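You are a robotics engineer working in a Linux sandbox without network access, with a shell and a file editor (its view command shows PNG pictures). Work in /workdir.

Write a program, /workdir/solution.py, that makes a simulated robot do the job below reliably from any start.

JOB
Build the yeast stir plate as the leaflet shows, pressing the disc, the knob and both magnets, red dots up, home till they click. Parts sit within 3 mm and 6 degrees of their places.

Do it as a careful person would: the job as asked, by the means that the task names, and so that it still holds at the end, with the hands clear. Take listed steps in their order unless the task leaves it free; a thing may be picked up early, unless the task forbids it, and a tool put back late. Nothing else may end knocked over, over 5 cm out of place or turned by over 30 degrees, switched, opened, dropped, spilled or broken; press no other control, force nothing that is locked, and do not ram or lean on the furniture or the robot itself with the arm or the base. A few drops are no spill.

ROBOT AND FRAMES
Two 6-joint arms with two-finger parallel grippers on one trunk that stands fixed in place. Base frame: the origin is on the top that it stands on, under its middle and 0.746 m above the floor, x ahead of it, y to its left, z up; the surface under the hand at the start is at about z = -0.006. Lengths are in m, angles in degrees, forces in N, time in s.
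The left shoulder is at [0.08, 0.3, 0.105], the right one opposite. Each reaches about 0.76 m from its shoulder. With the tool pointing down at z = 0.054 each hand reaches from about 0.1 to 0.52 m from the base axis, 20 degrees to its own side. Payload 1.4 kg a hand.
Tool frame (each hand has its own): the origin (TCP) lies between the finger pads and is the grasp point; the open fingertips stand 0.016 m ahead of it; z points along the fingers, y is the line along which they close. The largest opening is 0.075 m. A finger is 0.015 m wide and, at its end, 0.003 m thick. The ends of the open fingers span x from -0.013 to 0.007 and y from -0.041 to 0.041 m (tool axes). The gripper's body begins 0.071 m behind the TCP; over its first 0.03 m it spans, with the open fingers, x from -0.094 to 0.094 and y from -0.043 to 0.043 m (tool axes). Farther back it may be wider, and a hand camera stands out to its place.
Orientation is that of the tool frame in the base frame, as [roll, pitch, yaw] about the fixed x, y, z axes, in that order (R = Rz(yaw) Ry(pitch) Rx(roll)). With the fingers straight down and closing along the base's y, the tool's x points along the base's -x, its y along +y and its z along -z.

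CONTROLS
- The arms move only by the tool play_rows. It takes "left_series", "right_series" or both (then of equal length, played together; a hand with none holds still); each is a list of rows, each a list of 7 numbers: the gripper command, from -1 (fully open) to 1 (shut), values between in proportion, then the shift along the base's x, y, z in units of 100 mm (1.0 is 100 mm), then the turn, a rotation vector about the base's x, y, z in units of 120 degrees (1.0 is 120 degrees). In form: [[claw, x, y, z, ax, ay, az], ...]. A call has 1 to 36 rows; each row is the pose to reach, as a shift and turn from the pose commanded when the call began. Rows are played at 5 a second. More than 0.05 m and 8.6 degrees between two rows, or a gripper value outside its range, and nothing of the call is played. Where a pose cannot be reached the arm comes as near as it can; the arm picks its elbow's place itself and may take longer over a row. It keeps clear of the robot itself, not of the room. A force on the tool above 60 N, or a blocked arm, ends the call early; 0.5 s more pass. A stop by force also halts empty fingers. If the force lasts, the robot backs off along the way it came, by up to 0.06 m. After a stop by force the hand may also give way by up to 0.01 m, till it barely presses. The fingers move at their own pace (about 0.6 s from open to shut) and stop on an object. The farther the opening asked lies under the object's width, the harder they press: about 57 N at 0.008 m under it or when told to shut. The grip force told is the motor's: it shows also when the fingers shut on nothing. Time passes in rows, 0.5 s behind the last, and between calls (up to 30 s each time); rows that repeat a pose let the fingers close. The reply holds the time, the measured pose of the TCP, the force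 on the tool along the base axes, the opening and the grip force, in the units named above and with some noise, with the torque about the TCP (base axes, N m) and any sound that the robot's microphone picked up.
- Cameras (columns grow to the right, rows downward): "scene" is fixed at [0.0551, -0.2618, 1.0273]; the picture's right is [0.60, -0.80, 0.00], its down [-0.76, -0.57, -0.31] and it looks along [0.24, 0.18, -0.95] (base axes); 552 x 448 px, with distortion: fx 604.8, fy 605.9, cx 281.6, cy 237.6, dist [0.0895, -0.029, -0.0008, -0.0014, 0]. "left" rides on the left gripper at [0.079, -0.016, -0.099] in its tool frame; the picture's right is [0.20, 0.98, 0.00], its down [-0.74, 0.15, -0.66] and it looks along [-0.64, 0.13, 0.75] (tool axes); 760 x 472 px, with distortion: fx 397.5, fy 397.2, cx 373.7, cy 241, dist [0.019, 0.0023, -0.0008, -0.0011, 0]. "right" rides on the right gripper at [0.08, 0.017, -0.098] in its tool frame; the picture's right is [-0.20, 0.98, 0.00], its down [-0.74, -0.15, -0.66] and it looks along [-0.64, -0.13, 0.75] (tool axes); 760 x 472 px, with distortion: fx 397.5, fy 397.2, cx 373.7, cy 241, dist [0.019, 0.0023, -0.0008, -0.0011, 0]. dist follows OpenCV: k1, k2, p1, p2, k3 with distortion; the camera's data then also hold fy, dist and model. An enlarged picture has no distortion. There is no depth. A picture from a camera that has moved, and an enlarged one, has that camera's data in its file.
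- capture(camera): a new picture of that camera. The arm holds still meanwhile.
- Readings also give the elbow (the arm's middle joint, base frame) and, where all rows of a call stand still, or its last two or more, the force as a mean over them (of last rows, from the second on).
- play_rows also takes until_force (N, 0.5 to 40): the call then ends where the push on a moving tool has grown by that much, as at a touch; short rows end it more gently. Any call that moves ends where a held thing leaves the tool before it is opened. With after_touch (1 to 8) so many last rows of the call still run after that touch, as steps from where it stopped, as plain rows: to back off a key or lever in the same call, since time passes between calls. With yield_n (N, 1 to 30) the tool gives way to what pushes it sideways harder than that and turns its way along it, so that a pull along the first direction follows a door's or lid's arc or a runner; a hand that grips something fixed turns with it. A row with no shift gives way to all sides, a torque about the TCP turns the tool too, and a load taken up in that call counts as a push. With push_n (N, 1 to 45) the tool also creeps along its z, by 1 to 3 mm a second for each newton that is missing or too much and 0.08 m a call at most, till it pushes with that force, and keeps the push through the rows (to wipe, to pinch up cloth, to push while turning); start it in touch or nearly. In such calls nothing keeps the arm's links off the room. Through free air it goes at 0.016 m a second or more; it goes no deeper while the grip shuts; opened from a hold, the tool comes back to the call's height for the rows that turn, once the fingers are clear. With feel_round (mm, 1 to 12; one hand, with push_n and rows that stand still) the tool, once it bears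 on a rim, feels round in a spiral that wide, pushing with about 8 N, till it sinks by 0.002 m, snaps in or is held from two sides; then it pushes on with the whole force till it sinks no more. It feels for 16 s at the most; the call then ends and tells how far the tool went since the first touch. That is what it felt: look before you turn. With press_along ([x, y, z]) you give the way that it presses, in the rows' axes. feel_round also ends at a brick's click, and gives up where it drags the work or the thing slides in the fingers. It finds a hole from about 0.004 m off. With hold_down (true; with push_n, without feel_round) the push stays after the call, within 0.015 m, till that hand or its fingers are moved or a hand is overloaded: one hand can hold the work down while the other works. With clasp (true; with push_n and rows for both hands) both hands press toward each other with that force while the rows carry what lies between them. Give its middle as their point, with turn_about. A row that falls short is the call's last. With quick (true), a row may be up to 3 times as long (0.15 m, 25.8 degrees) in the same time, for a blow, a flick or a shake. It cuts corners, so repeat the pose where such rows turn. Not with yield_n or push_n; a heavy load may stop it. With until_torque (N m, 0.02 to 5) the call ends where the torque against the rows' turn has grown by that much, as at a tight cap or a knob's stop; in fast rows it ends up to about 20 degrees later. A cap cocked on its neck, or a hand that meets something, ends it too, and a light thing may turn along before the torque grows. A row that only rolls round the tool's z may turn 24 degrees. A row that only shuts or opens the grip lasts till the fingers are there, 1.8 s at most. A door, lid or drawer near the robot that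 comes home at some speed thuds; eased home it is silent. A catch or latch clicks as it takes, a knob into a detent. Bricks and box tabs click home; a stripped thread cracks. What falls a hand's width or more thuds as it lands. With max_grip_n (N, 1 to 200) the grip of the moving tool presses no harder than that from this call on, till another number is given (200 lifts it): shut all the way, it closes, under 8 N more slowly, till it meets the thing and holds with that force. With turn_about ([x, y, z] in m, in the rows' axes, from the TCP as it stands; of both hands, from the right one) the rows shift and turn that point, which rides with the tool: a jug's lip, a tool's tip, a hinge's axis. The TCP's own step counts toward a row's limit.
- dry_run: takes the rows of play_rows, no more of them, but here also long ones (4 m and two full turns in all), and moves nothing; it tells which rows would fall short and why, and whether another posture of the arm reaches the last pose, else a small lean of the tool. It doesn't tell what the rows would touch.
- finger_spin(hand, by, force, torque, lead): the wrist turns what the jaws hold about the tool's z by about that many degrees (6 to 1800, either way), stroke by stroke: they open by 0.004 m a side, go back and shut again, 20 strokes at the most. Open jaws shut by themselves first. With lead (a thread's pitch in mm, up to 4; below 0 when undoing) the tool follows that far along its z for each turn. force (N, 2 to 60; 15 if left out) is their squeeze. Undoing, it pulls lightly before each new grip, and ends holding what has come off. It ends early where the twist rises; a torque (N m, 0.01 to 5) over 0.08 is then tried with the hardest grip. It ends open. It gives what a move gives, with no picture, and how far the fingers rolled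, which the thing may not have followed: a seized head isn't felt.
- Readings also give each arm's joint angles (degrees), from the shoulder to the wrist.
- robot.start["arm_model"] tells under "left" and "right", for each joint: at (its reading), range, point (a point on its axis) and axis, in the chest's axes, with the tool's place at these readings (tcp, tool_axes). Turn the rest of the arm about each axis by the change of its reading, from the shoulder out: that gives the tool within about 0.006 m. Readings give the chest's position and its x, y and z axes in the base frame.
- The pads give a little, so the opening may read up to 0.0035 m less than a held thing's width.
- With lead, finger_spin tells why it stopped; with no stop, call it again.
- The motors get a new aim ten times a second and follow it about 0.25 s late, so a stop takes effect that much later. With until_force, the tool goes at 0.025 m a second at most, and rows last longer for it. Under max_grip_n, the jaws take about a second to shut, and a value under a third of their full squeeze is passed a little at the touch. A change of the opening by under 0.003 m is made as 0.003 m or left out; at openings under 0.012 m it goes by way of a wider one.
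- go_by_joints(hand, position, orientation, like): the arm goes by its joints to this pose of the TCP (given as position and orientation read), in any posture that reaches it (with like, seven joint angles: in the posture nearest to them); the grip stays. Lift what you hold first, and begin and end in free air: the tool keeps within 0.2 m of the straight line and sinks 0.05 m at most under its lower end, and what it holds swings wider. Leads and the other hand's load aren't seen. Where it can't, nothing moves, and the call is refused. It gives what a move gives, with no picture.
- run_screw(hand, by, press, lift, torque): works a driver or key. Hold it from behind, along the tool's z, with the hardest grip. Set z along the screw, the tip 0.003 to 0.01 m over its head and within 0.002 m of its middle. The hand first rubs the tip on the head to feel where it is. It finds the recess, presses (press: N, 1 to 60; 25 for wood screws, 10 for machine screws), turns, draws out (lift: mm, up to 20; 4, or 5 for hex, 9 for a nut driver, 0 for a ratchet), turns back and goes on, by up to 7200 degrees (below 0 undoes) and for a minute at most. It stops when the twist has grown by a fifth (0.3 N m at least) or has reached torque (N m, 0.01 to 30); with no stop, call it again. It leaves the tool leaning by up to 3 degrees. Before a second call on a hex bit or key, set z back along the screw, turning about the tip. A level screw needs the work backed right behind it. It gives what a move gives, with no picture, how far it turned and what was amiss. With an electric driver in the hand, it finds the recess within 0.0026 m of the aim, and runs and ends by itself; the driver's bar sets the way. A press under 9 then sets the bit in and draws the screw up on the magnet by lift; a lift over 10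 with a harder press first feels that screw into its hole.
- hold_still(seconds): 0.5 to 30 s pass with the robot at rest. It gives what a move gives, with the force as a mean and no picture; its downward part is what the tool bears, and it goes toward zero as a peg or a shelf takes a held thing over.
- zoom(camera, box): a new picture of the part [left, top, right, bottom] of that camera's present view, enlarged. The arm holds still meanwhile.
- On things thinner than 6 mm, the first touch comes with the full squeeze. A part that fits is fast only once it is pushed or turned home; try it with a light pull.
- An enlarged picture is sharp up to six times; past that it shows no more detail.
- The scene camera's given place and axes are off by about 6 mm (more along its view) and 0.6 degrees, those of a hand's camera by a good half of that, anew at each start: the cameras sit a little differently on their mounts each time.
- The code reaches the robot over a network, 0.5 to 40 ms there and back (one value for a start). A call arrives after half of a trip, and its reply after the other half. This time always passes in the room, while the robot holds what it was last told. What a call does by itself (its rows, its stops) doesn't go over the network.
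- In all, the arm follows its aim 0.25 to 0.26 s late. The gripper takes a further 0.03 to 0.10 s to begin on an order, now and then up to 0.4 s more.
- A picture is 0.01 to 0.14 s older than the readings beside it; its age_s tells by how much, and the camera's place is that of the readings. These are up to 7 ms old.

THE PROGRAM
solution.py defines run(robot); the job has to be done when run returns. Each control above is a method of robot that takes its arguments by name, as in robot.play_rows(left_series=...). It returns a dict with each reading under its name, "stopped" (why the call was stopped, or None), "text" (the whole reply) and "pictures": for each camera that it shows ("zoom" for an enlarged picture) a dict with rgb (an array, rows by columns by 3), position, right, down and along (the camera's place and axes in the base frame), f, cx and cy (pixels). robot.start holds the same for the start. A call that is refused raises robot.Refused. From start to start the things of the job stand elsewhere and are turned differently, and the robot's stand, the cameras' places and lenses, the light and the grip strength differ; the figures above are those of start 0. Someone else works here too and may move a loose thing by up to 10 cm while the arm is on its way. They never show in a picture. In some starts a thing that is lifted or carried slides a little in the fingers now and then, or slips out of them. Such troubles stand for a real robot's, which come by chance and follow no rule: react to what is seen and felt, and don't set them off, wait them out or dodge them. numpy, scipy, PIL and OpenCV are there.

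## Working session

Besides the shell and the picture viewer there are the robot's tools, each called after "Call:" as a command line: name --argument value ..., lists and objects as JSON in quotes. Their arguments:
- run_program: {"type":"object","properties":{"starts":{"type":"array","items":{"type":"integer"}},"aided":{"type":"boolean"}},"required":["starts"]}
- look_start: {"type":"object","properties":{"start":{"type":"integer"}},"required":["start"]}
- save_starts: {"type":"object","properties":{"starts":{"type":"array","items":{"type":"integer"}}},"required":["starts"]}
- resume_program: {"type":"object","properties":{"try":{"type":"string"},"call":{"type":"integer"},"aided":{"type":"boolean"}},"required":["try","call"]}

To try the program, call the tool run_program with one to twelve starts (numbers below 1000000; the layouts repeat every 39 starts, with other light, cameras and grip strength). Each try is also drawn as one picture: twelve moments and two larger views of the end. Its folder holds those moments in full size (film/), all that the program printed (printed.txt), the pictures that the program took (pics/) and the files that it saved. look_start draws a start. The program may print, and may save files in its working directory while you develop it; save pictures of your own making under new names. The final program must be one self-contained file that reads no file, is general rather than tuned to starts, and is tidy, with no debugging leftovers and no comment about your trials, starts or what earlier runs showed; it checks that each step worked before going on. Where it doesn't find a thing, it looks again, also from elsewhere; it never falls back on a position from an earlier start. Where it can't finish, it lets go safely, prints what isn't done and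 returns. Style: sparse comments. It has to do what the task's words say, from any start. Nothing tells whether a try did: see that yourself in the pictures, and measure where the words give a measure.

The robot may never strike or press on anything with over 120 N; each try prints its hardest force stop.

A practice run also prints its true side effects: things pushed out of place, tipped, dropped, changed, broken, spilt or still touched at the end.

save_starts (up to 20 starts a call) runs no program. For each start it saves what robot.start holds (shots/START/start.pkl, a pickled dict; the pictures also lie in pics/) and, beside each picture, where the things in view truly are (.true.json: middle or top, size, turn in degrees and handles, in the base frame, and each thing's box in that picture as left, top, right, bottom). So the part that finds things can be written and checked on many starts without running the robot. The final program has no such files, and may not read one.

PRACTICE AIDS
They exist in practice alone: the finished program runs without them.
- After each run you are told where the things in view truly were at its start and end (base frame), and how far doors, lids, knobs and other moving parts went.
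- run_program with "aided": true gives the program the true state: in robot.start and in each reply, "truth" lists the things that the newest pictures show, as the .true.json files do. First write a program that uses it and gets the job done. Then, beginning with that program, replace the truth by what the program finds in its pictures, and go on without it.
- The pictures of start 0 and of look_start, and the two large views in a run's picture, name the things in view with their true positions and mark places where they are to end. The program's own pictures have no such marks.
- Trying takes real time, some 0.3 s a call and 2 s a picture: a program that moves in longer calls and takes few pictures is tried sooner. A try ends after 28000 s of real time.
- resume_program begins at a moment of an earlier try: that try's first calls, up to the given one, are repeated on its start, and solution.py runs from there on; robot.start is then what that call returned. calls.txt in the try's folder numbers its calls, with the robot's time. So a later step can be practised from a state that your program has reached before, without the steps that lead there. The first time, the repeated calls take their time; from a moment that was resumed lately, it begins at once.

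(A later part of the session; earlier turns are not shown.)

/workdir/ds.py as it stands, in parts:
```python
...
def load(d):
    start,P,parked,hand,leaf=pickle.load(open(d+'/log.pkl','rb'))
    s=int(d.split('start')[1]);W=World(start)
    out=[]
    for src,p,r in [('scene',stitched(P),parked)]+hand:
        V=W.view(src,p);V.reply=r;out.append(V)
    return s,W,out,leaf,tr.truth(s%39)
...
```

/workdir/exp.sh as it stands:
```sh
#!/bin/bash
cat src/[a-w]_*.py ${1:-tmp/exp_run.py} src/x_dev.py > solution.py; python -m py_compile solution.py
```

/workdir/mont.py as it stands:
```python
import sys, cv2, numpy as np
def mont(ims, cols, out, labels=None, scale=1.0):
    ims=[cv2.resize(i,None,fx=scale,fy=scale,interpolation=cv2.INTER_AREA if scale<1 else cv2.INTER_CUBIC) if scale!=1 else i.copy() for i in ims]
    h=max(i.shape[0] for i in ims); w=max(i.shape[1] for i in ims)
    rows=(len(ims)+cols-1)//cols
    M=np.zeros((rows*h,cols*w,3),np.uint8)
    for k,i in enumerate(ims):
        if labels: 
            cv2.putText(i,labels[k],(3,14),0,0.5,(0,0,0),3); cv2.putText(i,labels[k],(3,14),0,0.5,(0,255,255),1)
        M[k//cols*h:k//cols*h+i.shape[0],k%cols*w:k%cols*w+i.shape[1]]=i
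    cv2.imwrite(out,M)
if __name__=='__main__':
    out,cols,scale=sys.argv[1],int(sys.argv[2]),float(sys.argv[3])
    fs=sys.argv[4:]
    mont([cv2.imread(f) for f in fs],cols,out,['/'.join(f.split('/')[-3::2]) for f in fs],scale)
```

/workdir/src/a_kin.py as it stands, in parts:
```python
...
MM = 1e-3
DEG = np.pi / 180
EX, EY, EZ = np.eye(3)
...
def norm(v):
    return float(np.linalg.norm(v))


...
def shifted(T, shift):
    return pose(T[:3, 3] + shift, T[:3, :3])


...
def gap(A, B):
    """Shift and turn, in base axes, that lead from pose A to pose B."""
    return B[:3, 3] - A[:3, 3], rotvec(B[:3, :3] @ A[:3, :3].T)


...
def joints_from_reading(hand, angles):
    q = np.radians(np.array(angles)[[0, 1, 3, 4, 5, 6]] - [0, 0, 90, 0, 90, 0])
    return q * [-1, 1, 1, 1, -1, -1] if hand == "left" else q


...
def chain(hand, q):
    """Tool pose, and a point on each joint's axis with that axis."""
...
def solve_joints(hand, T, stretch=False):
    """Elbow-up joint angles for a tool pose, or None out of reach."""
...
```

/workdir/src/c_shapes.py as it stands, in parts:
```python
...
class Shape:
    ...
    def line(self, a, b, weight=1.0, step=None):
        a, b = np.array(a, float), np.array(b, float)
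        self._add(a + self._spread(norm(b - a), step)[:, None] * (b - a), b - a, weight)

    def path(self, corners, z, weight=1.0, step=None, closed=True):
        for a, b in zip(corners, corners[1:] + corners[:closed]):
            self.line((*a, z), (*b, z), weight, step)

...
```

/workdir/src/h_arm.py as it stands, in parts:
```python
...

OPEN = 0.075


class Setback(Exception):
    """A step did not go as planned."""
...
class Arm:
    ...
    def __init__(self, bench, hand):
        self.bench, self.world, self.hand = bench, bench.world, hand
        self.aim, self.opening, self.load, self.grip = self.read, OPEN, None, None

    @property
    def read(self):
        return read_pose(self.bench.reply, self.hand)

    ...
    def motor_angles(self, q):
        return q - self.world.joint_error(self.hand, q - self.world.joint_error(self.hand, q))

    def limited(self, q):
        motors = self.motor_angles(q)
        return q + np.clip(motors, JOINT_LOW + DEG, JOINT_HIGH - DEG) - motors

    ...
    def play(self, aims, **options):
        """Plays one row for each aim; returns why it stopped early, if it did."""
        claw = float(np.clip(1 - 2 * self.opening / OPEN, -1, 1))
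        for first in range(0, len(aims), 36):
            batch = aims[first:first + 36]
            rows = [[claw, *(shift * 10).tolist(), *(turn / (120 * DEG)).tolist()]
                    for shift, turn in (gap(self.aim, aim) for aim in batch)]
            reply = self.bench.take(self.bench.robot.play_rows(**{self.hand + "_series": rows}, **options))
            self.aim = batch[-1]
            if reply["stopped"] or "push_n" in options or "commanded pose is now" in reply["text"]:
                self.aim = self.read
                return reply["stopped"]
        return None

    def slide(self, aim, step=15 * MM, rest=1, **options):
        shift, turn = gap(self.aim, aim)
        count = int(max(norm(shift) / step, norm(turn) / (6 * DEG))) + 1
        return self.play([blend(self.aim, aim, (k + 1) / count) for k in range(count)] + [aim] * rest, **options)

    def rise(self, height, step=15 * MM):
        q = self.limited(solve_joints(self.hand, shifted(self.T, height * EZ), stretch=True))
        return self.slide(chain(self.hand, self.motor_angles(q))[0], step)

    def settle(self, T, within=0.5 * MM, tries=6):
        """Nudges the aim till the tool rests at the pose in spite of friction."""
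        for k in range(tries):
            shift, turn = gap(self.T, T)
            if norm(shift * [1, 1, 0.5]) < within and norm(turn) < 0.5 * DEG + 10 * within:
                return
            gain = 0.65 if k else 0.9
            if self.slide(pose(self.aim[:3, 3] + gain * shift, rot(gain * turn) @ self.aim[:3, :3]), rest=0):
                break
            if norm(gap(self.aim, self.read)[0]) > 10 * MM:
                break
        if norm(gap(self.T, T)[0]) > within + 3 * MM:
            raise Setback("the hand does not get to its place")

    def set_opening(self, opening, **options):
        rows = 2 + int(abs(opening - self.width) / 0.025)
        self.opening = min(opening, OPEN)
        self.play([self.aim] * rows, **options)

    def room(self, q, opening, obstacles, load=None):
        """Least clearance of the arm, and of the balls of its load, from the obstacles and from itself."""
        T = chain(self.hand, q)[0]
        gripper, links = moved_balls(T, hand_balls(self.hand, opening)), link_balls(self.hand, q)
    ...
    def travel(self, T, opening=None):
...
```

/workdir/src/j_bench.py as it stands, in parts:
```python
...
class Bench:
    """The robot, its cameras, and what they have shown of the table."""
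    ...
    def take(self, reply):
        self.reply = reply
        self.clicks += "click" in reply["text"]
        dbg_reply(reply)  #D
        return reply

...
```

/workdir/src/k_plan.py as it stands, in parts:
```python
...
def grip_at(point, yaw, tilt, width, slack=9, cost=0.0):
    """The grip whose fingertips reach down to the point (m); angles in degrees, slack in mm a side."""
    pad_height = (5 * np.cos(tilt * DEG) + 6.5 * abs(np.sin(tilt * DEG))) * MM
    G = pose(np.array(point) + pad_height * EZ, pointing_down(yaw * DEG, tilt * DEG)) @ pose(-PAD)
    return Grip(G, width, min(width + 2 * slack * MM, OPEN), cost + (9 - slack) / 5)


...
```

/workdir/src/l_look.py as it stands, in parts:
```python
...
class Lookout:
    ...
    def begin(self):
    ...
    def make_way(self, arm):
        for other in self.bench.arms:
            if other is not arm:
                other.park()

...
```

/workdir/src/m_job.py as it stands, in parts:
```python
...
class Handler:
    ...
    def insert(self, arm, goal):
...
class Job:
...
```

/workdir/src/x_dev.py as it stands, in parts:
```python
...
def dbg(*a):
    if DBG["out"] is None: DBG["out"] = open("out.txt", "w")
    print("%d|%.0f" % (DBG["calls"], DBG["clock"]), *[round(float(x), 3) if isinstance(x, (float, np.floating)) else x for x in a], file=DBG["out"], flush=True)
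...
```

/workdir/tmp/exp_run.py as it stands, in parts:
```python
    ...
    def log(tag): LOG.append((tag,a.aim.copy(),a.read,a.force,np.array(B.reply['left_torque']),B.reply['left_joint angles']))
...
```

Call:
run_program --starts '[0,2]' --aided true

```text
start 0: the program ran to its end; ended at 207 s after 167 calls; force stops 0; side effects: none; picture: runs/016_start0/film.png
truly, at the start (base frame, m): stir plate case middle [0.297, -0.174, 0.019], turned -79.0 degrees; speed board middle [0.218, 0.037, 0.018], turned -109.0 degrees; fan middle [0.259, -0.06, 0.006], turned -34.0 degrees; stir plate top middle [0.401, -0.325, 0.004], turned -22.0 degrees; magnet disc middle [0.35, 0.171, 0.0], turned 162.0 degrees; magnet middle [0.419, -0.136, 0.0], turned 3.0 degrees; magnet middle [0.368, -0.002, 0.0], turned -71.0 degrees; speed knob middle [0.372, -0.46, 0.004], turned 28.0 degrees; leaflet middle [0.576, -0.078, 0.118], turned -86.0 degrees; dried wort tub middle [0.578, 0.565, 0.064], turned -83.0 degrees; slotted block middle [0.218, 0.037, 0.002], turned -109.0 degrees
truly, at the end (base frame, m): stir plate case middle [0.297, -0.174, 0.019], turned -79.0 degrees; speed board middle [0.218, 0.037, 0.018], turned -109.0 degrees; fan middle [0.259, -0.06, 0.006], turned -34.0 degrees; stir plate top middle [0.401, -0.325, 0.004], turned -22.0 degrees; magnet disc middle [0.35, 0.171, 0.0], turned 162.0 degrees; magnet middle [0.419, -0.136, 0.0], turned 3.0 degrees; magnet middle [0.368, -0.002, 0.0], turned -71.0 degrees; speed knob middle [0.372, -0.46, 0.004], turned 28.0 degrees

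start 2: the program ran to its end; ended at 214 s after 167 calls; force stops 0; side effects: none; picture: runs/016_start2/film.png
truly, at the start (base frame, m): stir plate case middle [0.228, -0.035, 0.018], turned 138.0 degrees; speed board middle [0.409, 0.071, 0.017], turned -87.0 degrees; fan middle [0.427, -0.13, 0.005], turned 1.0 degrees; stir plate top middle [0.197, -0.263, 0.004], turned -174.0 degrees; magnet disc middle [0.183, 0.168, 0.0], turned 77.0 degrees; magnet middle [0.115, 0.2, 0.0], turned -170.0 degrees; magnet middle [0.312, 0.22, 0.0], turned -87.0 degrees; speed knob middle [0.399, -0.285, 0.003], turned 144.0 degrees; slotted block middle [0.409, 0.071, 0.002], turned -87.0 degrees; leaflet middle [0.64, 0.009, 0.122], turned -90.0 degrees
truly, at the end (base frame, m): stir plate case middle [0.228, -0.035, 0.018], turned 138.0 degrees; speed board middle [0.409, 0.071, 0.017], turned -87.0 degrees; fan middle [0.427, -0.13, 0.005], turned 1.0 degrees; stir plate top middle [0.197, -0.263, 0.004], turned -174.0 degrees; magnet disc middle [0.183, 0.168, 0.0], turned 77.0 degrees; magnet middle [0.115, 0.2, 0.0], turned -170.0 degrees; magnet middle [0.312, 0.22, 0.0], turned -87.0 degrees; speed knob middle [0.399, -0.285, 0.003], turned 144.0 degrees; dried wort tub middle [0.666, 0.688, 0.069], turned -89.0 degrees; slotted block middle [0.409, 0.071, 0.002], turned -87.0 degrees; leaflet middle [0.64, 0.009, 0.122], turned -90.0 degrees
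```

```bash
cd /workdir && export OMP_NUM_THREADS=1; for s in 0 2; do grep -A3 -E "push|after|up50" runs/016_start$s/out.txt | grep -E "push|after|up50|TEXT" | cut -c1-200; done; python -c "import matplotlib" ; cat > tmp/q4.py <<'E'
import sys; sys.path.insert(0,'/workdir')
from dev import *
ims=[]
def plot(xy,cols,rx,ry):
    im=np.full((280,280,3),255,np.uint8);cv2.line(im,(0,140),(280,140),(200,200,200));cv2.line(im,(140,0),(140,280),(200,200,200))
    for (x,y),c in zip(xy,cols): cv2.circle(im,(int(140+140*x/rx),int(140-140*y/ry)),2,c,-1)
    cv2.rectangle(im,(0,0),(279,279),0);return im
for s in (0,2):
    L=pickle.load(open(f'runs/016_start{s}/log.pkl','rb'))
    qa=np.array([solve_joints('left',l[1]) for l in L]);qr=np.array([solve_joints('left',l[2]) for l in L]);tag=np.array([l[0] for l in L]);post=np.cumsum(tag=='new')
    tau=[]
    for l,q in zip(L,qr):
        T,P,A=chain('left',q);tau.append(np.cross(A,T[:3,3]-P)@l[3]+A@l[4])
    tau=np.array(tau);e=(qa-qr)/DEG;dq=np.diff(qr,axis=0,prepend=qr[:1])/DEG
    cols=[{(1,'free0'):(255,0,0),(1,'free1'):(255,160,0),(2,'free0'):(0,0,255),(2,'free1'):(0,160,255)}.get((p,t),(0,160,0) if p==1 else (0,0,0)) for p,t in zip(post,tag)]
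    fr=np.char.startswith(tag,'free')
    ims+=[plot(np.c_[dq[fr,j],e[fr,j]],[c for c,f in zip(cols,fr) if f],[2,2,2,4,4,4][j],[1,1,1,2,2,2][j]) for j in range(6)]
    ims+=[plot(np.c_[e[:,j],tau[:,j]],cols,12,[20,20,20,4,4,4][j]) for j in range(6)]
mont(ims,6,'tmp/m.png')
E
python tmp/q4.py
```

```text
100|136 push (array([-0.,  0., -0.]), array([ 0.  , -0.01, -0.  ])) [ 1.5 -0.5 20.1] , -0.2851, 0.366]
101|138 after [-0.18  0.38 -1.34] [ 2.4 -0.1 18.5]
102|139 up50 [-1.68 -0.82 23.96] [ 0.3 -0.1 -1.2]
165|204 push (array([ 0.,  0., -0.]), array([ 0.  , -0.02,  0.01])) [-1.1 -0.5 15.8] , -0.2851, 0.366]
166|206 after [ 1.98  0.8  -2.46] [-0.3  0.  14.4]
167|207 up50 [ 1.48  0.2  13.84] [-0.1  0.7  0. ]
100|140 push (array([ 0.,  0., -0.]), array([ 0.  , -0.01,  0.  ])) [ 3.8  0.4 18.4] 0.2861, 0.3659]
101|141 after [ 0.74  0.17 -4.39] [ 2.4  1.  17.8]
102|143 up50 [-0.26  0.57 20.61] [ 0.8 -0.4 -0.7]
165|211 push (array([ 0., -0., -0.]), array([ 0.01, -0.02,  0.  ])) [-0.3  0.3 12.9] 0.2861, 0.3659]
166|212 after [ 0.57 -0.93 -3.65] [ 0.5  0.5 13.2]
167|214 up50 [-0.53 -0.73 13.75] [-2.8 -0.2  0.3]Traceback (most recent call last):
  File "<string>", line 1, in <module>
    import matplotlib
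ModuleNotFoundError: No module named 'matplotlib'
```

View /workdir/tmp/m.png

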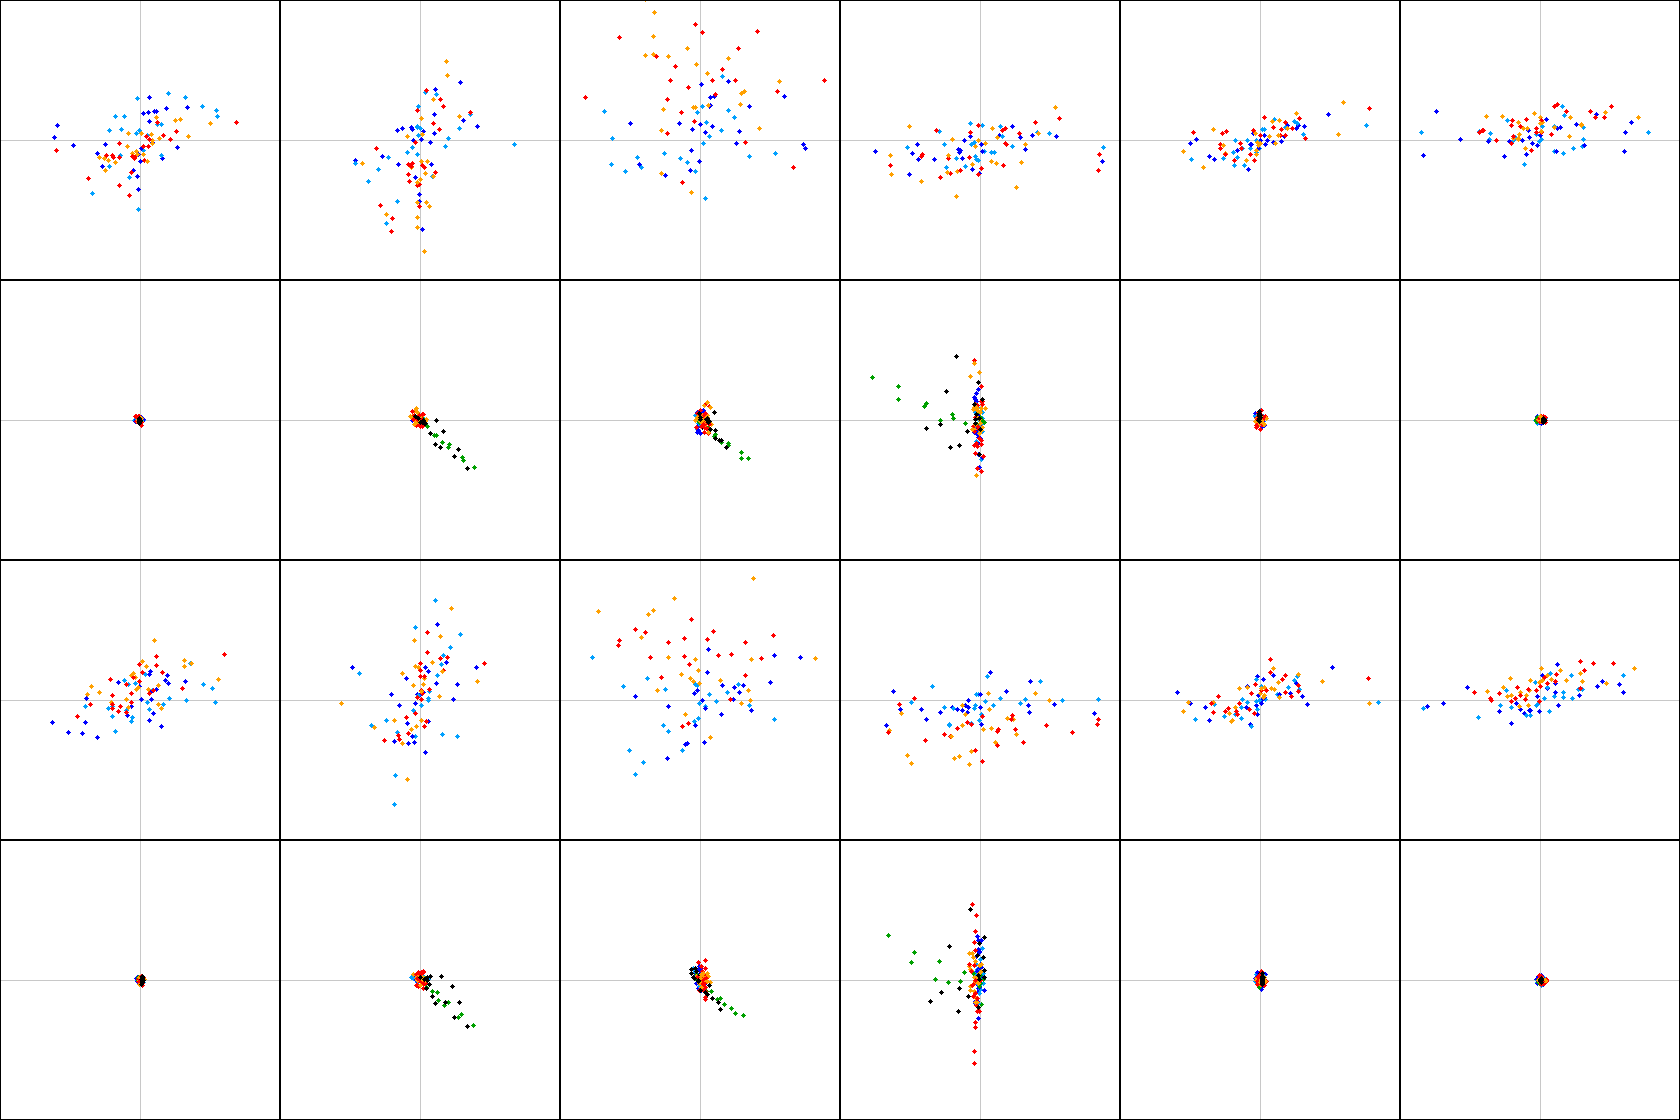

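```bash
cd /workdir && export OMP_NUM_THREADS=1; cat > tmp/q5.py <<'E'
import sys; sys.path.insert(0,'/workdir')
from dev import *
for s in (0,):
    L=pickle.load(open(f'runs/016_start{s}/log.pkl','rb'))
    qa=np.array([solve_joints('left',l[1]) for l in L])/DEG;qr=np.array([solve_joints('left',l[2]) for l in L])/DEG
    qj=np.array([joints_from_reading('left',l[5]) for l in L])/DEG
    print('read vs joint',(qr-qj).std(0))
    for k in list(range(1,22)):
        print(L[k][0],'cmd',qa[k]-qa[0],'got',qr[k]-qa[0],'err',gap(L[k][1],L[k][2])[0]/MM)
    for k in list(range(46,61))+list(range(107,122)):
        print(L[k][0],(L[k][2][:3,3]-L[0 if k<61 else 61][1][:3,3])/MM,gap(L[k][1],L[k][2])[0]/MM,gap(L[k][1],L[k][2])[1]/DEG,L[k][3])
E
python tmp/q5.py
```

```text
read vs joint [0.04 0.05 0.07 0.06 0.04 0.05]
free0 cmd [ 0.25 -0.41 -0.83 -1.93  1.25  1.65] got [ 0.05 -0.49 -0.57 -1.66  1.04  1.28] err [-2.33 -1.15 -0.41]
free1 cmd [ 0.19  0.41  0.08  1.74  1.26 -1.99] got [ 0.16  0.23 -0.08  1.85  1.11 -2.1 ] err [0.58 0.39 1.24]
free0 cmd [ 0.64 -0.84  0.41 -1.3   1.45  0.17] got [ 0.7  -0.7   0.44 -1.13  1.49  0.33] err [-1.02 -0.03 -0.49]
free1 cmd [-0.36 -0.14 -0.85 -1.5   0.68  0.59] got [ 0.02 -0.46 -0.62 -1.26  1.05  0.75] err [-1.98  0.2   0.74]
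free0 cmd [ 0.21 -0.21  0.89  1.92  0.74  0.6 ] got [ 0.34 -0.26  0.59  2.23  0.81  0.68] err [0.47 0.51 1.45]
free1 cmd [ 0.34 -0.2  -0.66  0.89  0.1  -0.76] got [ 0.29 -0.29 -0.66  1.28  0.11 -0.77] err [-1.39 -0.61  0.75]
free0 cmd [-0.03  0.7   0.78 -0.57  0.29 -0.71] got [ 0.19  0.29  0.84 -0.51  0.23 -0.77] err [-0.3   0.97  1.41]
free1 cmd [ 0.17 -0.29 -0.2   1.56 -1.09  0.49] got [ 0.24 -0.17  0.    1.47 -0.82  0.48] err [-0.72 -0.72 -1.14]
free0 cmd [-0.75  0.6   0.52 -1.04  1.51 -1.77] got [-0.71  0.46  0.21 -0.56  1.15 -1.77] err [-0.35  1.15  1.88]
free1 cmd [-0.29 -0.63 -0.09  1.19 -1.08 -1.79] got [-0.41 -0.46  0.14  1.08 -0.81 -1.87] err [-0.69 -1.52 -1.4 ]
free0 cmd [-0.17 -0.54 -0.74  0.32 -0.81  0.69] got [-0.36 -0.52 -0.86  0.59 -0.8   0.58] err [-0.22 -0.97  0.55]
free1 cmd [-0.54  0.8  -0.24 -1.58  0.52  1.71] got [-0.71  0.83 -0.46 -1.47  0.28  1.23] err [ 0.82 -0.19  0.64]
free0 cmd [-0.11  0.82 -0.   -0.3   0.48  1.98] got [-0.33  0.99 -0.31 -0.17  0.48  1.81] err [ 1.22 -0.77  0.42]
free1 cmd [ 0.81 -0.07  0.46 -0.01  0.12  1.14] got [0.57 0.52 0.01 0.16 0.12 1.11] err [ 1.39 -0.68 -0.62]
free0 cmd [-0.15  0.42  0.38  1.73 -1.54  0.92] got [ 0.03  0.42  0.14  1.66 -1.31  0.77] err [1.61 0.38 0.65]
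free1 cmd [ 0.77  0.84 -0.87  1.45  1.92  1.83] got [ 0.44  0.83 -0.75  1.5   1.72  1.48] err [-0.63 -1.23 -0.33]
free0 cmd [-0.63  0.85  0.7   1.29 -0.08 -1.07] got [-0.73  0.85  0.73  1.23 -0.08 -1.48] err [ 0.22 -0.69 -0.14]
free1 cmd [ 0.54  0.76 -0.42  0.16 -0.23  1.72] got [ 0.38  1.02 -0.62  0.22 -0.11  1.62] err [ 0.84 -0.93 -0.27]
free0 cmd [-0.83  0.42  0.21 -1.89  0.88 -1.94] got [-0.84  1.05 -0.21 -1.7   0.67 -1.71] err [ 0.63  0.89 -1.01]
free1 cmd [ 0.46  0.02  0.77 -1.74  1.37 -1.73] got [ 0.25  0.32  0.87 -1.97  1.08 -1.72] err [ 0.02 -0.03 -1.72]
free0 cmd [-0.28 -0.13  0.84  0.25 -0.96 -1.03] got [-0.25  0.31  0.77  0.2  -0.91 -1.2 ] err [ 0.15 -0.12 -1.42]
press [  0.32  -0.02 -18.24] [ 0.32 -0.02  1.76] [ 0.02 -0.25 -0.23] [ 0.4  0.1 -0.4]
press [  0.52   0.28 -28.74] [0.52 0.28 1.26] [ 0.02 -0.25 -0.13] [-0.7 -0.3  0.4]
press [  0.92  -0.02 -29.04] [ 0.92 -0.02  5.96] [ 0.02 -0.25 -0.23] [1.1 0.7 3.5]
press [  0.92  -0.02 -29.14] [ 0.92 -0.02 10.86] [ 0.02 -0.25 -0.23] [0.9 0.4 9.4]
press [  0.92  -0.02 -29.24] [ 0.92 -0.02 15.76] [ 0.05 -0.34 -0.23] [ 2.6  1.1 13.1]
press [  0.72   0.08 -29.14] [ 0.72  0.08 20.86] [ 0.02 -0.25 -0.23] [ 1.9  0.1 17.2]
press [  0.62   0.58 -29.44] [ 0.62  0.58 30.56] [ 0.02 -0.25 -0.13] [ 2.9  0.7 25.4]
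press [ -1.88  -0.32 -32.44] [-1.88 -0.32 37.56] [-0.19  0.42 -0.23] [ 1.   0.1 30. ]
press [  0.82   0.58 -29.64] [ 0.82  0.58 30.36] [ 0.02 -0.25 -0.13] [ 1.7 -0.2 24.3]
press [  0.82  -0.02 -29.24] [ 0.82 -0.02 20.76] [ 0.05 -0.34 -0.23] [ 1.5  1.5 15.9]
press [  0.62   0.38 -29.04] [ 0.62  0.38 10.96] [ 0.05 -0.34 -0.23] [2.1 0.7 9.3]
press [  0.42   0.38 -28.74] [0.42 0.38 1.26] [ 0.05 -0.34 -0.13] [0.2 0.4 2. ]
press [ -0.38   0.08 -22.14] [-0.38  0.08 -2.14] [-0.1   0.14 -0.23] [ 0.   0.3 -0.7]
press [-1.18 -0.22 -2.24] [-1.18 -0.22 -2.24] [-0.16  0.33 -0.23] [-0.1  0.3 -0.2]
pre [ -0.28   0.18 -26.24] [-0.28  0.18  1.76] [ 0.02 -0.25 -0.23] [-0.2  0.2  0.4]
press [  2.28   0.8  -15.76] [2.28 0.8  4.24] [ 0.01 -0.45  0.31] [ 0.2 -0.5  0.8]
press [  2.28   0.3  -25.26] [2.28 0.3  4.74] [ 0.04 -0.55  0.31] [-0.6 -0.2  0.3]
press [  1.98   0.5  -29.16] [1.98 0.5  5.84] [ 0.04 -0.55  0.31] [-1.8 -1.4  1.6]
press [  1.88   0.5  -29.26] [ 1.88  0.5  10.74] [ 0.1  -0.74  0.31] [ 1.1 -0.6  4.2]
press [  1.88   0.6  -29.46] [ 1.88  0.6  15.54] [ 0.13 -0.83  0.41] [1.8 0.2 7.4]
press [  1.88   0.1  -29.66] [ 1.88  0.1  20.34] [ 0.07 -0.96  0.28] [1.6 0.9 8.3]
press [  1.88  -0.2  -30.16] [ 1.88 -0.2  29.84] [ 0.23 -1.43  0.28] [-1.5 -0.5 12.1]
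press [  1.68   0.4  -30.56] [ 1.68  0.4  39.44] [ 0.32 -1.72  0.38] [-1.6 -1.2 15.8]
press [  1.78   0.2  -30.16] [ 1.78  0.2  29.84] [ 0.32 -1.72  0.28] [-4.7 -1.1 10.7]
press [  2.28  -0.2  -29.66] [ 2.28 -0.2  20.34] [ 0.17 -1.24  0.28] [-8.3 -2.6  5.5]
press [  1.68   0.6  -29.36] [ 1.68  0.6  10.64] [ 0.17 -1.24  0.38] [-3.9 -2.1  1.4]
press [  1.88   0.3  -25.76] [1.88 0.3  4.24] [ 0.1  -0.74  0.31] [-2.5 -1.2  1.5]
press [  0.18  -0.2  -20.46] [ 0.18 -0.2  -0.46] [-0.15  0.02  0.31] [-0.2  0.4 -0.4]
press [ 0.08  0.1  -2.36] [ 0.08  0.1  -2.36] [-0.21  0.21  0.31] [ 1.4 -0.8 -1.4]
pre [  2.38   0.7  -22.96] [2.38 0.7  5.04] [ 0.04 -0.55  0.41] [ 0.5 -0.3  0.7]
```

```bash
cd /workdir
python - <<'E'
p='src/h_arm.py';s=open(p).read()
a=s.index("    def rise(");b=s.index("    def set_opening")
s=s[:a]+'''    def rise(self, height, step=15 * MM):
        q = self.limited(solve_joints(self.hand, shifted(self.T, height * EZ), stretch=True))
        self.slide(chain(self.hand, self.motor_angles(q))[0], step)

    def approach(self, T):
        """Comes down to the pose with each joint running as in a descent, so that friction and play repeat."""
        goal, above = (self.motor_angles(solve_joints(self.hand, shifted(T, h * EZ), stretch=True)) for h in (0, 12 * MM))
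        way = np.where(np.abs(above - goal) > 0.1 * DEG, np.sign(above - goal), 1)
        if np.abs(goal - self.lag_at).max() > 20 * DEG or (way != self.way).any():
            self.lag, self.way = -way * FRICTION, way
        run_up = way * np.maximum(np.abs(above - goal), 3.5 * FRICTION)
        self.slide(chain(self.hand, goal + self.lag + run_up)[0], 10 * MM, rest=0)
        self.play([chain(self.hand, goal + self.lag + t * run_up)[0] for t in (0.8, 0.6, 0.42, 0.26, 0.13, 0.04, 0)])
        self.lag, self.lag_at = np.clip(self.lag + 0.7 * (goal - self.motor_angles(self.joints)), -2 * DEG, 2 * DEG), goal

    def settle(self, T, within=0.5 * MM):
        for _ in range(4):
            self.approach(T)
            shift, turn = gap(self.T, T)
            dbg("    settle", shift / MM, turn / DEG)  #D
            if norm(shift * [1, 1, 0.4]) < within and norm(turn) < 0.7 * DEG:
                return
        if norm(shift) > 4 * MM:
            raise Setback("the hand does not get to its place")

'''+s[b:]
s=s.replace("OPEN = 0.075\n","OPEN = 0.075\nFRICTION = np.radians([0.2, 0.4, 0.3, 0.25, 0.25, 0.25])\n")
s=s.replace("self.read, OPEN, None, None\n","self.read, OPEN, None, None\n        self.lag, self.lag_at, self.way = np.zeros((3, 6))\n")
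s=s.replace('''        pass
''','''        if norm(gap(self.aim, self.read)[0]) > 12 * MM:
            self.aim = self.read
''')
s=s.replace(''' or "push_n" in options''','')
open(p,'w').write(s)
p='src/j_bench.py';s=open(p).read()
s=s.replace('''self.clicks += "click" in reply["text"]''','''self.clicks += "click" in reply["text"] or "snap" in reply["text"]''')
open(p,'w').write(s)
E
cat > tmp/exp_run.py <<'E'
def run(robot):
    job = Job(robot);B=job.bench;L=job.lookout
    L.begin();a=B.arms[0];L.make_way(a);rng=np.random.default_rng(0)
    for p,tilt,dy in (((0.3,0.36),0,0),((0.52,0.42),20,0),((0.40,0.3),0,60)):
        yaw=np.arctan2(p[1]-0.3,p[0]-0.06)
        T=grip_at((*p,B.world.table+0.04),yaw/DEG+dy,tilt,0).G
        a.travel(shifted(T,0.03*EZ),0);dbg('NEW')
        for k in range(8):
            G=shifted(T,rng.normal(size=3)*MM)
            a.approach(G);dbg('err',gap(G,a.T)[0]/MM,gap(G,a.T)[1]/DEG,a.lag/DEG)
        for k in range(3):
            a.slide(shifted(a.aim,-5*MM*EZ),1.7*MM,rest=0);dbg('down',gap(G,a.T)[0]/MM)
E
./exp.sh
```

```text
(no output)
```

Call:
run_program --starts '[0]' --aided true

```text
start 0: the program ran to its end; ended at 159 s after 97 calls; force stops 0; side effects: none; picture: runs/017_start0/film.png
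truly, at the start (base frame, m): stir plate case middle [0.297, -0.174, 0.019], turned -79.0 degrees; speed board middle [0.218, 0.037, 0.018], turned -109.0 degrees; fan middle [0.259, -0.06, 0.006], turned -34.0 degrees; stir plate top middle [0.401, -0.325, 0.004], turned -22.0 degrees; magnet disc middle [0.35, 0.171, 0.0], turned 162.0 degrees; magnet middle [0.419, -0.136, 0.0], turned 3.0 degrees; magnet middle [0.368, -0.002, 0.0], turned -71.0 degrees; speed knob middle [0.372, -0.46, 0.004], turned 28.0 degrees; leaflet middle [0.576, -0.078, 0.118], turned -86.0 degrees; dried wort tub middle [0.578, 0.565, 0.064], turned -83.0 degrees; slotted block middle [0.218, 0.037, 0.002], turned -109.0 degrees
truly, at the end (base frame, m): stir plate case middle [0.297, -0.174, 0.019], turned -79.0 degrees; speed board middle [0.218, 0.037, 0.018], turned -109.0 degrees; fan middle [0.259, -0.06, 0.006], turned -34.0 degrees; stir plate top middle [0.401, -0.325, 0.004], turned -22.0 degrees; magnet disc middle [0.35, 0.171, 0.0], turned 162.0 degrees; magnet middle [0.419, -0.136, 0.0], turned 3.0 degrees; magnet middle [0.368, -0.002, 0.0], turned -71.0 degrees; speed knob middle [0.372, -0.46, 0.004], turned 28.0 degrees; slotted block middle [0.218, 0.037, 0.002], turned -109.0 degrees; leaflet middle [0.576, -0.078, 0.118], turned -86.0 degrees
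```

```bash
cd /workdir && sed -n '/NEW/,$p' runs/017_start0/out.txt | cut -c1-250
```

```text
38|73 NEW
40|76 err [-0.94 -0.98 -1.41] [-0.1   0.1   0.05] [-0.14  0.42  0.03 -0.08 -0.3  -0.15]
42|79 err [-0.71  0.63 -0.64] [0.13 0.38 0.05] [-0.16  0.25  0.07 -0.19 -0.15 -0.15]
44|82 err [0.78 0.45 0.11] [ 0.11 -0.24  0.05] [-0.18  0.29  0.07 -0.06 -0.12 -0.13]
46|84 err [ 0.36 -0.59 -0.59] [-0.07  0.01 -0.05] [-0.11  0.22  0.05  0.02 -0.16 -0.1 ]
48|87 err [-1.   -1.05  0.56] [-0.06  0.32  0.05] [-0.    0.21  0.11 -0.27 -0.15  0.05]
50|90 err [ 0.14 -0.08 -0.46] [ 0.17 -0.13 -0.05] [ 0.07  0.27 -0.02 -0.08 -0.05  0.08]
52|93 err [0.02 1.25 0.01] [-0.1  -0.19  0.15] [-0.16  0.33 -0.06  0.01 -0.15 -0.05]
54|96 err [ 0.17 -0.93 -0.4 ] [ 0.02  0.03 -0.25] [ 0.    0.3  -0.1   0.06 -0.13 -0.06]
55|97 down [-1.33 -1.   -5.55]
56|98 down [ 0.27 -0.31 -9.93]
57|99 down [  0.59  -0.42 -14.44]
58|102 NEW
60|105 err [-0.65 -0.73 -1.9 ] [0.   0.25 0.18] [-0.13  0.34  0.13 -0.18 -0.14 -0.08]
62|108 err [-1.62 -0.22 -1.3 ] [ 0.07  0.07 -0.12] [-0.13  0.56 -0.44  0.12 -0.11 -0.18]
64|111 err [0.85 0.2  0.62] [ 0.01 -0.36 -0.09] [-0.15  0.67 -0.57  0.39 -0.19 -0.23]
66|114 err [-0.69 -0.12  0.11] [-0.05  0.14 -0.05] [-0.16  0.69 -0.56  0.26 -0.21 -0.27]
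68|117 err [-0.89 -0.07 -1.32] [0.07 0.38 0.01] [-0.13  0.57 -0.53  0.11 -0.09 -0.28]
70|120 err [ 0.35 -0.23  1.63] [ 0.06 -0.25 -0.05] [-0.1   0.74 -0.58  0.17 -0.09 -0.29]
72|123 err [0.77 0.48 0.56] [-0.03 -0.28  0.31] [-0.14  0.79 -0.6   0.33 -0.1  -0.09]
74|126 err [ 0.06 -0.05 -2.3 ] [0.01 0.26 0.08] [-0.12  0.55 -0.56  0.35 -0.02 -0.03]
75|127 down [ 0.96 -0.07 -6.09]
76|128 down [  0.16  -0.25 -10.29]
77|130 down [  0.07  -0.35 -16.21]
78|132 NEW
80|135 err [-1.61  0.05 -2.66] [-0.02  0.49  0.09] [-0.22  0.23  0.07 -0.2  -0.22 -0.2 ]
82|138 err [ 0.04 -1.19 -0.54] [ 0.05 -0.02  0.22] [-0.08  0.26 -0.05 -0.09 -0.19  0.08]
84|141 err [0.23 0.28 1.54] [ 0.11 -0.34 -0.37] [-0.07  0.47 -0.06 -0.04 -0.14 -0.16]
86|144 err [-0.28  0.38 -1.39] [-0.07  0.17  0.01] [-0.13  0.34 -0.12  0.03 -0.18 -0.22]
88|147 err [-0.14 -0.23  1.7 ] [-0.09 -0.27  0.03] [-0.15  0.59 -0.19  0.03 -0.26 -0.22]
90|150 err [ 0.73 -0.1  -0.32] [ 0.15 -0.05  0.02] [-0.08  0.52 -0.13  0.08 -0.16 -0.14]
92|152 err [-0.8   0.25 -1.14] [-0.19  0.37 -0.01] [-0.17  0.34 -0.1  -0.04 -0.26 -0.23]
94|155 err [-0.07 -0.39 -0.06] [ 0.01 -0.09  0.02] [-0.12  0.42 -0.21  0.06 -0.26 -0.17]
95|156 down [-0.47 -0.39 -5.07]
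96|158 down [  0.14  -0.7  -10.28]
97|159 down [  0.45  -0.3  -15.6 ]
97|159 END cpu 19.586
```

```bash
cd /workdir && cat > tmp/exp_run.py <<'E'
def run(robot):
    B=Bench(robot);a=B.arms[0]
    a.slide(shifted(a.aim,(-0.05,0,-0.02)));G=a.aim
    def series(name,f,n):
        o=[]
        for k in range(n):
            f(k);o.append(gap(G,a.read)[0]/MM)
        dbg(name);[dbg('   ',' '.join('%.1f'%v for v in r)) for r in np.array(o).T]
    series('same',lambda k:a.play([G]),8)
    series('x+0.25',lambda k:a.play([shifted(G,EX*0.25*MM*k)]),24)
    series('y+0.25',lambda k:a.play([shifted(G,EY*0.25*MM*k)]),24)
    series('z-0.5',lambda k:a.play([shifted(G,-EZ*0.5*MM*k)]),24)
    series('approach',lambda k:a.play([shifted(G,np.array([3,3,12])*MM*t) for t in (0.5,1,1,0.8,0.6,0.42,0.26,0.13,0.04,0)]),10)
    series('slow',lambda k:a.play([shifted(G,np.array([3,3,12])*MM*t) for t in (0.5,1,*np.linspace(1,0,25))]),10)
    series('dither',lambda k:a.play([shifted(G,np.array([np.cos(2*j),np.sin(2*j),np.cos(1.3*j)])*MM*t) for j,t in enumerate(np.linspace(4,0,16))]),10)
    series('hold',lambda k:B.take(robot.hold_still(seconds=2)),6)
E
./exp.sh
```

```text
(no output)
```

Call:
run_program --starts '[0]' --aided true

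```text
start 0: the program ran to its end; ended at 195 s after 117 calls; force stops 0; side effects: none; picture: runs/018_start0/film.png
truly, at the start (base frame, m): stir plate case middle [0.297, -0.174, 0.019], turned -79.0 degrees; speed board middle [0.218, 0.037, 0.018], turned -109.0 degrees; fan middle [0.259, -0.06, 0.006], turned -34.0 degrees; stir plate top middle [0.401, -0.325, 0.004], turned -22.0 degrees; magnet disc middle [0.35, 0.171, 0.0], turned 162.0 degrees; magnet middle [0.419, -0.136, 0.0], turned 3.0 degrees; magnet middle [0.368, -0.002, 0.0], turned -71.0 degrees; speed knob middle [0.372, -0.46, 0.004], turned 28.0 degrees; leaflet middle [0.576, -0.078, 0.118], turned -86.0 degrees; dried wort tub middle [0.578, 0.565, 0.064], turned -83.0 degrees; slotted block middle [0.218, 0.037, 0.002], turned -109.0 degrees
truly, at the end (base frame, m): stir plate case middle [0.297, -0.174, 0.019], turned -79.0 degrees; speed board middle [0.218, 0.037, 0.018], turned -109.0 degrees; fan middle [0.259, -0.06, 0.006], turned -34.0 degrees; stir plate top middle [0.401, -0.325, 0.004], turned -22.0 degrees; magnet disc middle [0.35, 0.171, 0.0], turned 162.0 degrees; magnet middle [0.419, -0.136, 0.0], turned 3.0 degrees; magnet middle [0.368, -0.002, 0.0], turned -71.0 degrees; speed knob middle [0.372, -0.46, 0.004], turned 28.0 degrees; leaflet middle [0.576, -0.078, 0.118], turned -86.0 degrees; slotted block middle [0.218, 0.037, 0.002], turned -109.0 degrees; dried wort tub middle [0.578, 0.565, 0.064], turned -83.0 degrees
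```

```bash
cd /workdir && cat runs/018_start0/out.txt | cut -c1-250
```

```text
9|7 same
9|7     1.4 1.4 1.4 1.4 1.4 1.4 1.4 1.4
9|7     0.0 0.0 0.0 0.0 0.0 0.0 0.0 0.0
9|7     -0.9 -0.9 -0.9 -0.9 -0.9 -0.9 -0.9 -0.9
33|24 x+0.25
33|24     1.4 1.4 1.4 1.4 1.4 1.4 1.4 1.4 1.4 1.4 1.4 1.4 1.7 1.7 2.0 2.2 2.8 2.8 4.2 4.4 4.4 5.3 5.4 5.4
33|24     0.0 0.0 0.0 0.0 0.0 0.0 -0.2 -0.2 -0.2 -0.2 -0.2 0.4 0.3 0.3 0.5 0.4 0.2 0.2 0.3 -0.1 -0.1 0.1 0.1 0.1
33|24     -0.9 -0.9 -0.9 -0.9 -0.9 -0.9 -0.9 -0.9 -0.9 -0.9 -0.9 -0.9 -0.7 -0.7 -0.4 -0.6 0.5 0.5 0.3 0.3 0.3 0.6 0.6 0.6
57|42 y+0.25
57|42     0.5 0.5 0.4 -0.4 -0.4 -0.4 -0.4 -0.4 -0.4 -0.4 -0.3 -0.4 -0.4 -0.4 -0.5 -0.5 -0.5 -0.5 -0.5 -0.5 -0.8 -0.5 -0.5 -0.5
57|42     -0.1 0.2 0.3 0.9 0.6 0.6 0.6 0.5 0.5 0.7 2.0 1.9 2.5 2.5 3.1 3.0 3.0 3.6 3.6 3.6 4.4 4.9 4.8 4.8
57|42     -1.6 -1.6 -1.6 -1.3 -1.4 -1.4 -1.4 -1.4 -1.4 -1.3 -1.1 -1.0 -1.0 -1.0 -0.9 -0.9 -0.9 -1.0 -1.0 -1.0 -0.5 -0.9 -0.9 -0.9
81|59 z-0.5
81|59     -0.6 -0.6 -0.6 -0.9 -0.5 -0.7 -0.6 -0.7 -0.5 -0.5 0.0 0.3 -0.3 0.2 0.2 0.1 0.4 0.4 -0.2 0.0 0.0 0.0 0.5 -0.3
81|59     1.2 1.2 1.2 0.8 0.5 0.1 0.6 0.4 0.0 0.2 0.2 0.0 0.2 0.0 0.5 0.6 0.8 0.8 0.4 0.6 0.6 0.6 0.1 0.4
81|59     -0.8 -0.8 -0.8 -1.3 -1.4 -2.8 -2.8 -2.8 -3.5 -3.5 -3.6 -4.5 -5.2 -5.7 -6.4 -6.3 -6.9 -6.9 -7.8 -8.3 -8.3 -8.3 -8.6 -10.5
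91|84 approach
91|84     0.3 -0.7 0.9 0.0 0.1 0.0 0.0 0.3 -0.4 0.1
91|84     0.8 1.3 0.5 0.7 0.8 1.0 0.7 1.3 1.4 0.9
91|84     0.3 -0.3 0.1 -1.2 -0.6 -0.5 0.1 0.6 -0.6 0.6
101|143 slow
101|143     -0.3 -0.1 -0.7 -0.6 0.1 -0.2 -0.3 -0.8 -0.3 1.1
101|143     0.3 0.8 0.8 1.3 0.8 0.8 0.8 0.8 0.8 0.7
101|143     -0.1 0.3 0.2 0.3 0.3 0.4 0.1 -0.6 -0.3 0.3
111|180 dither
111|180     -0.4 0.2 -0.2 -0.2 0.2 -0.5 -1.2 -0.4 -0.8 -0.9
111|180     -0.1 0.6 0.3 -0.7 -0.3 0.2 -0.2 0.0 -0.2 0.2
111|180     -0.3 0.3 -0.3 -0.4 -0.3 -0.4 -0.6 0.0 -0.4 0.2
117|195 hold
117|195     -0.9 -0.9 -0.9 -0.9 -0.9 -0.9
117|195     0.2 0.2 0.2 0.2 0.2 0.2
117|195     0.2 0.2 0.2 0.2 0.2 0.2
117|195 END cpu 0.245
```

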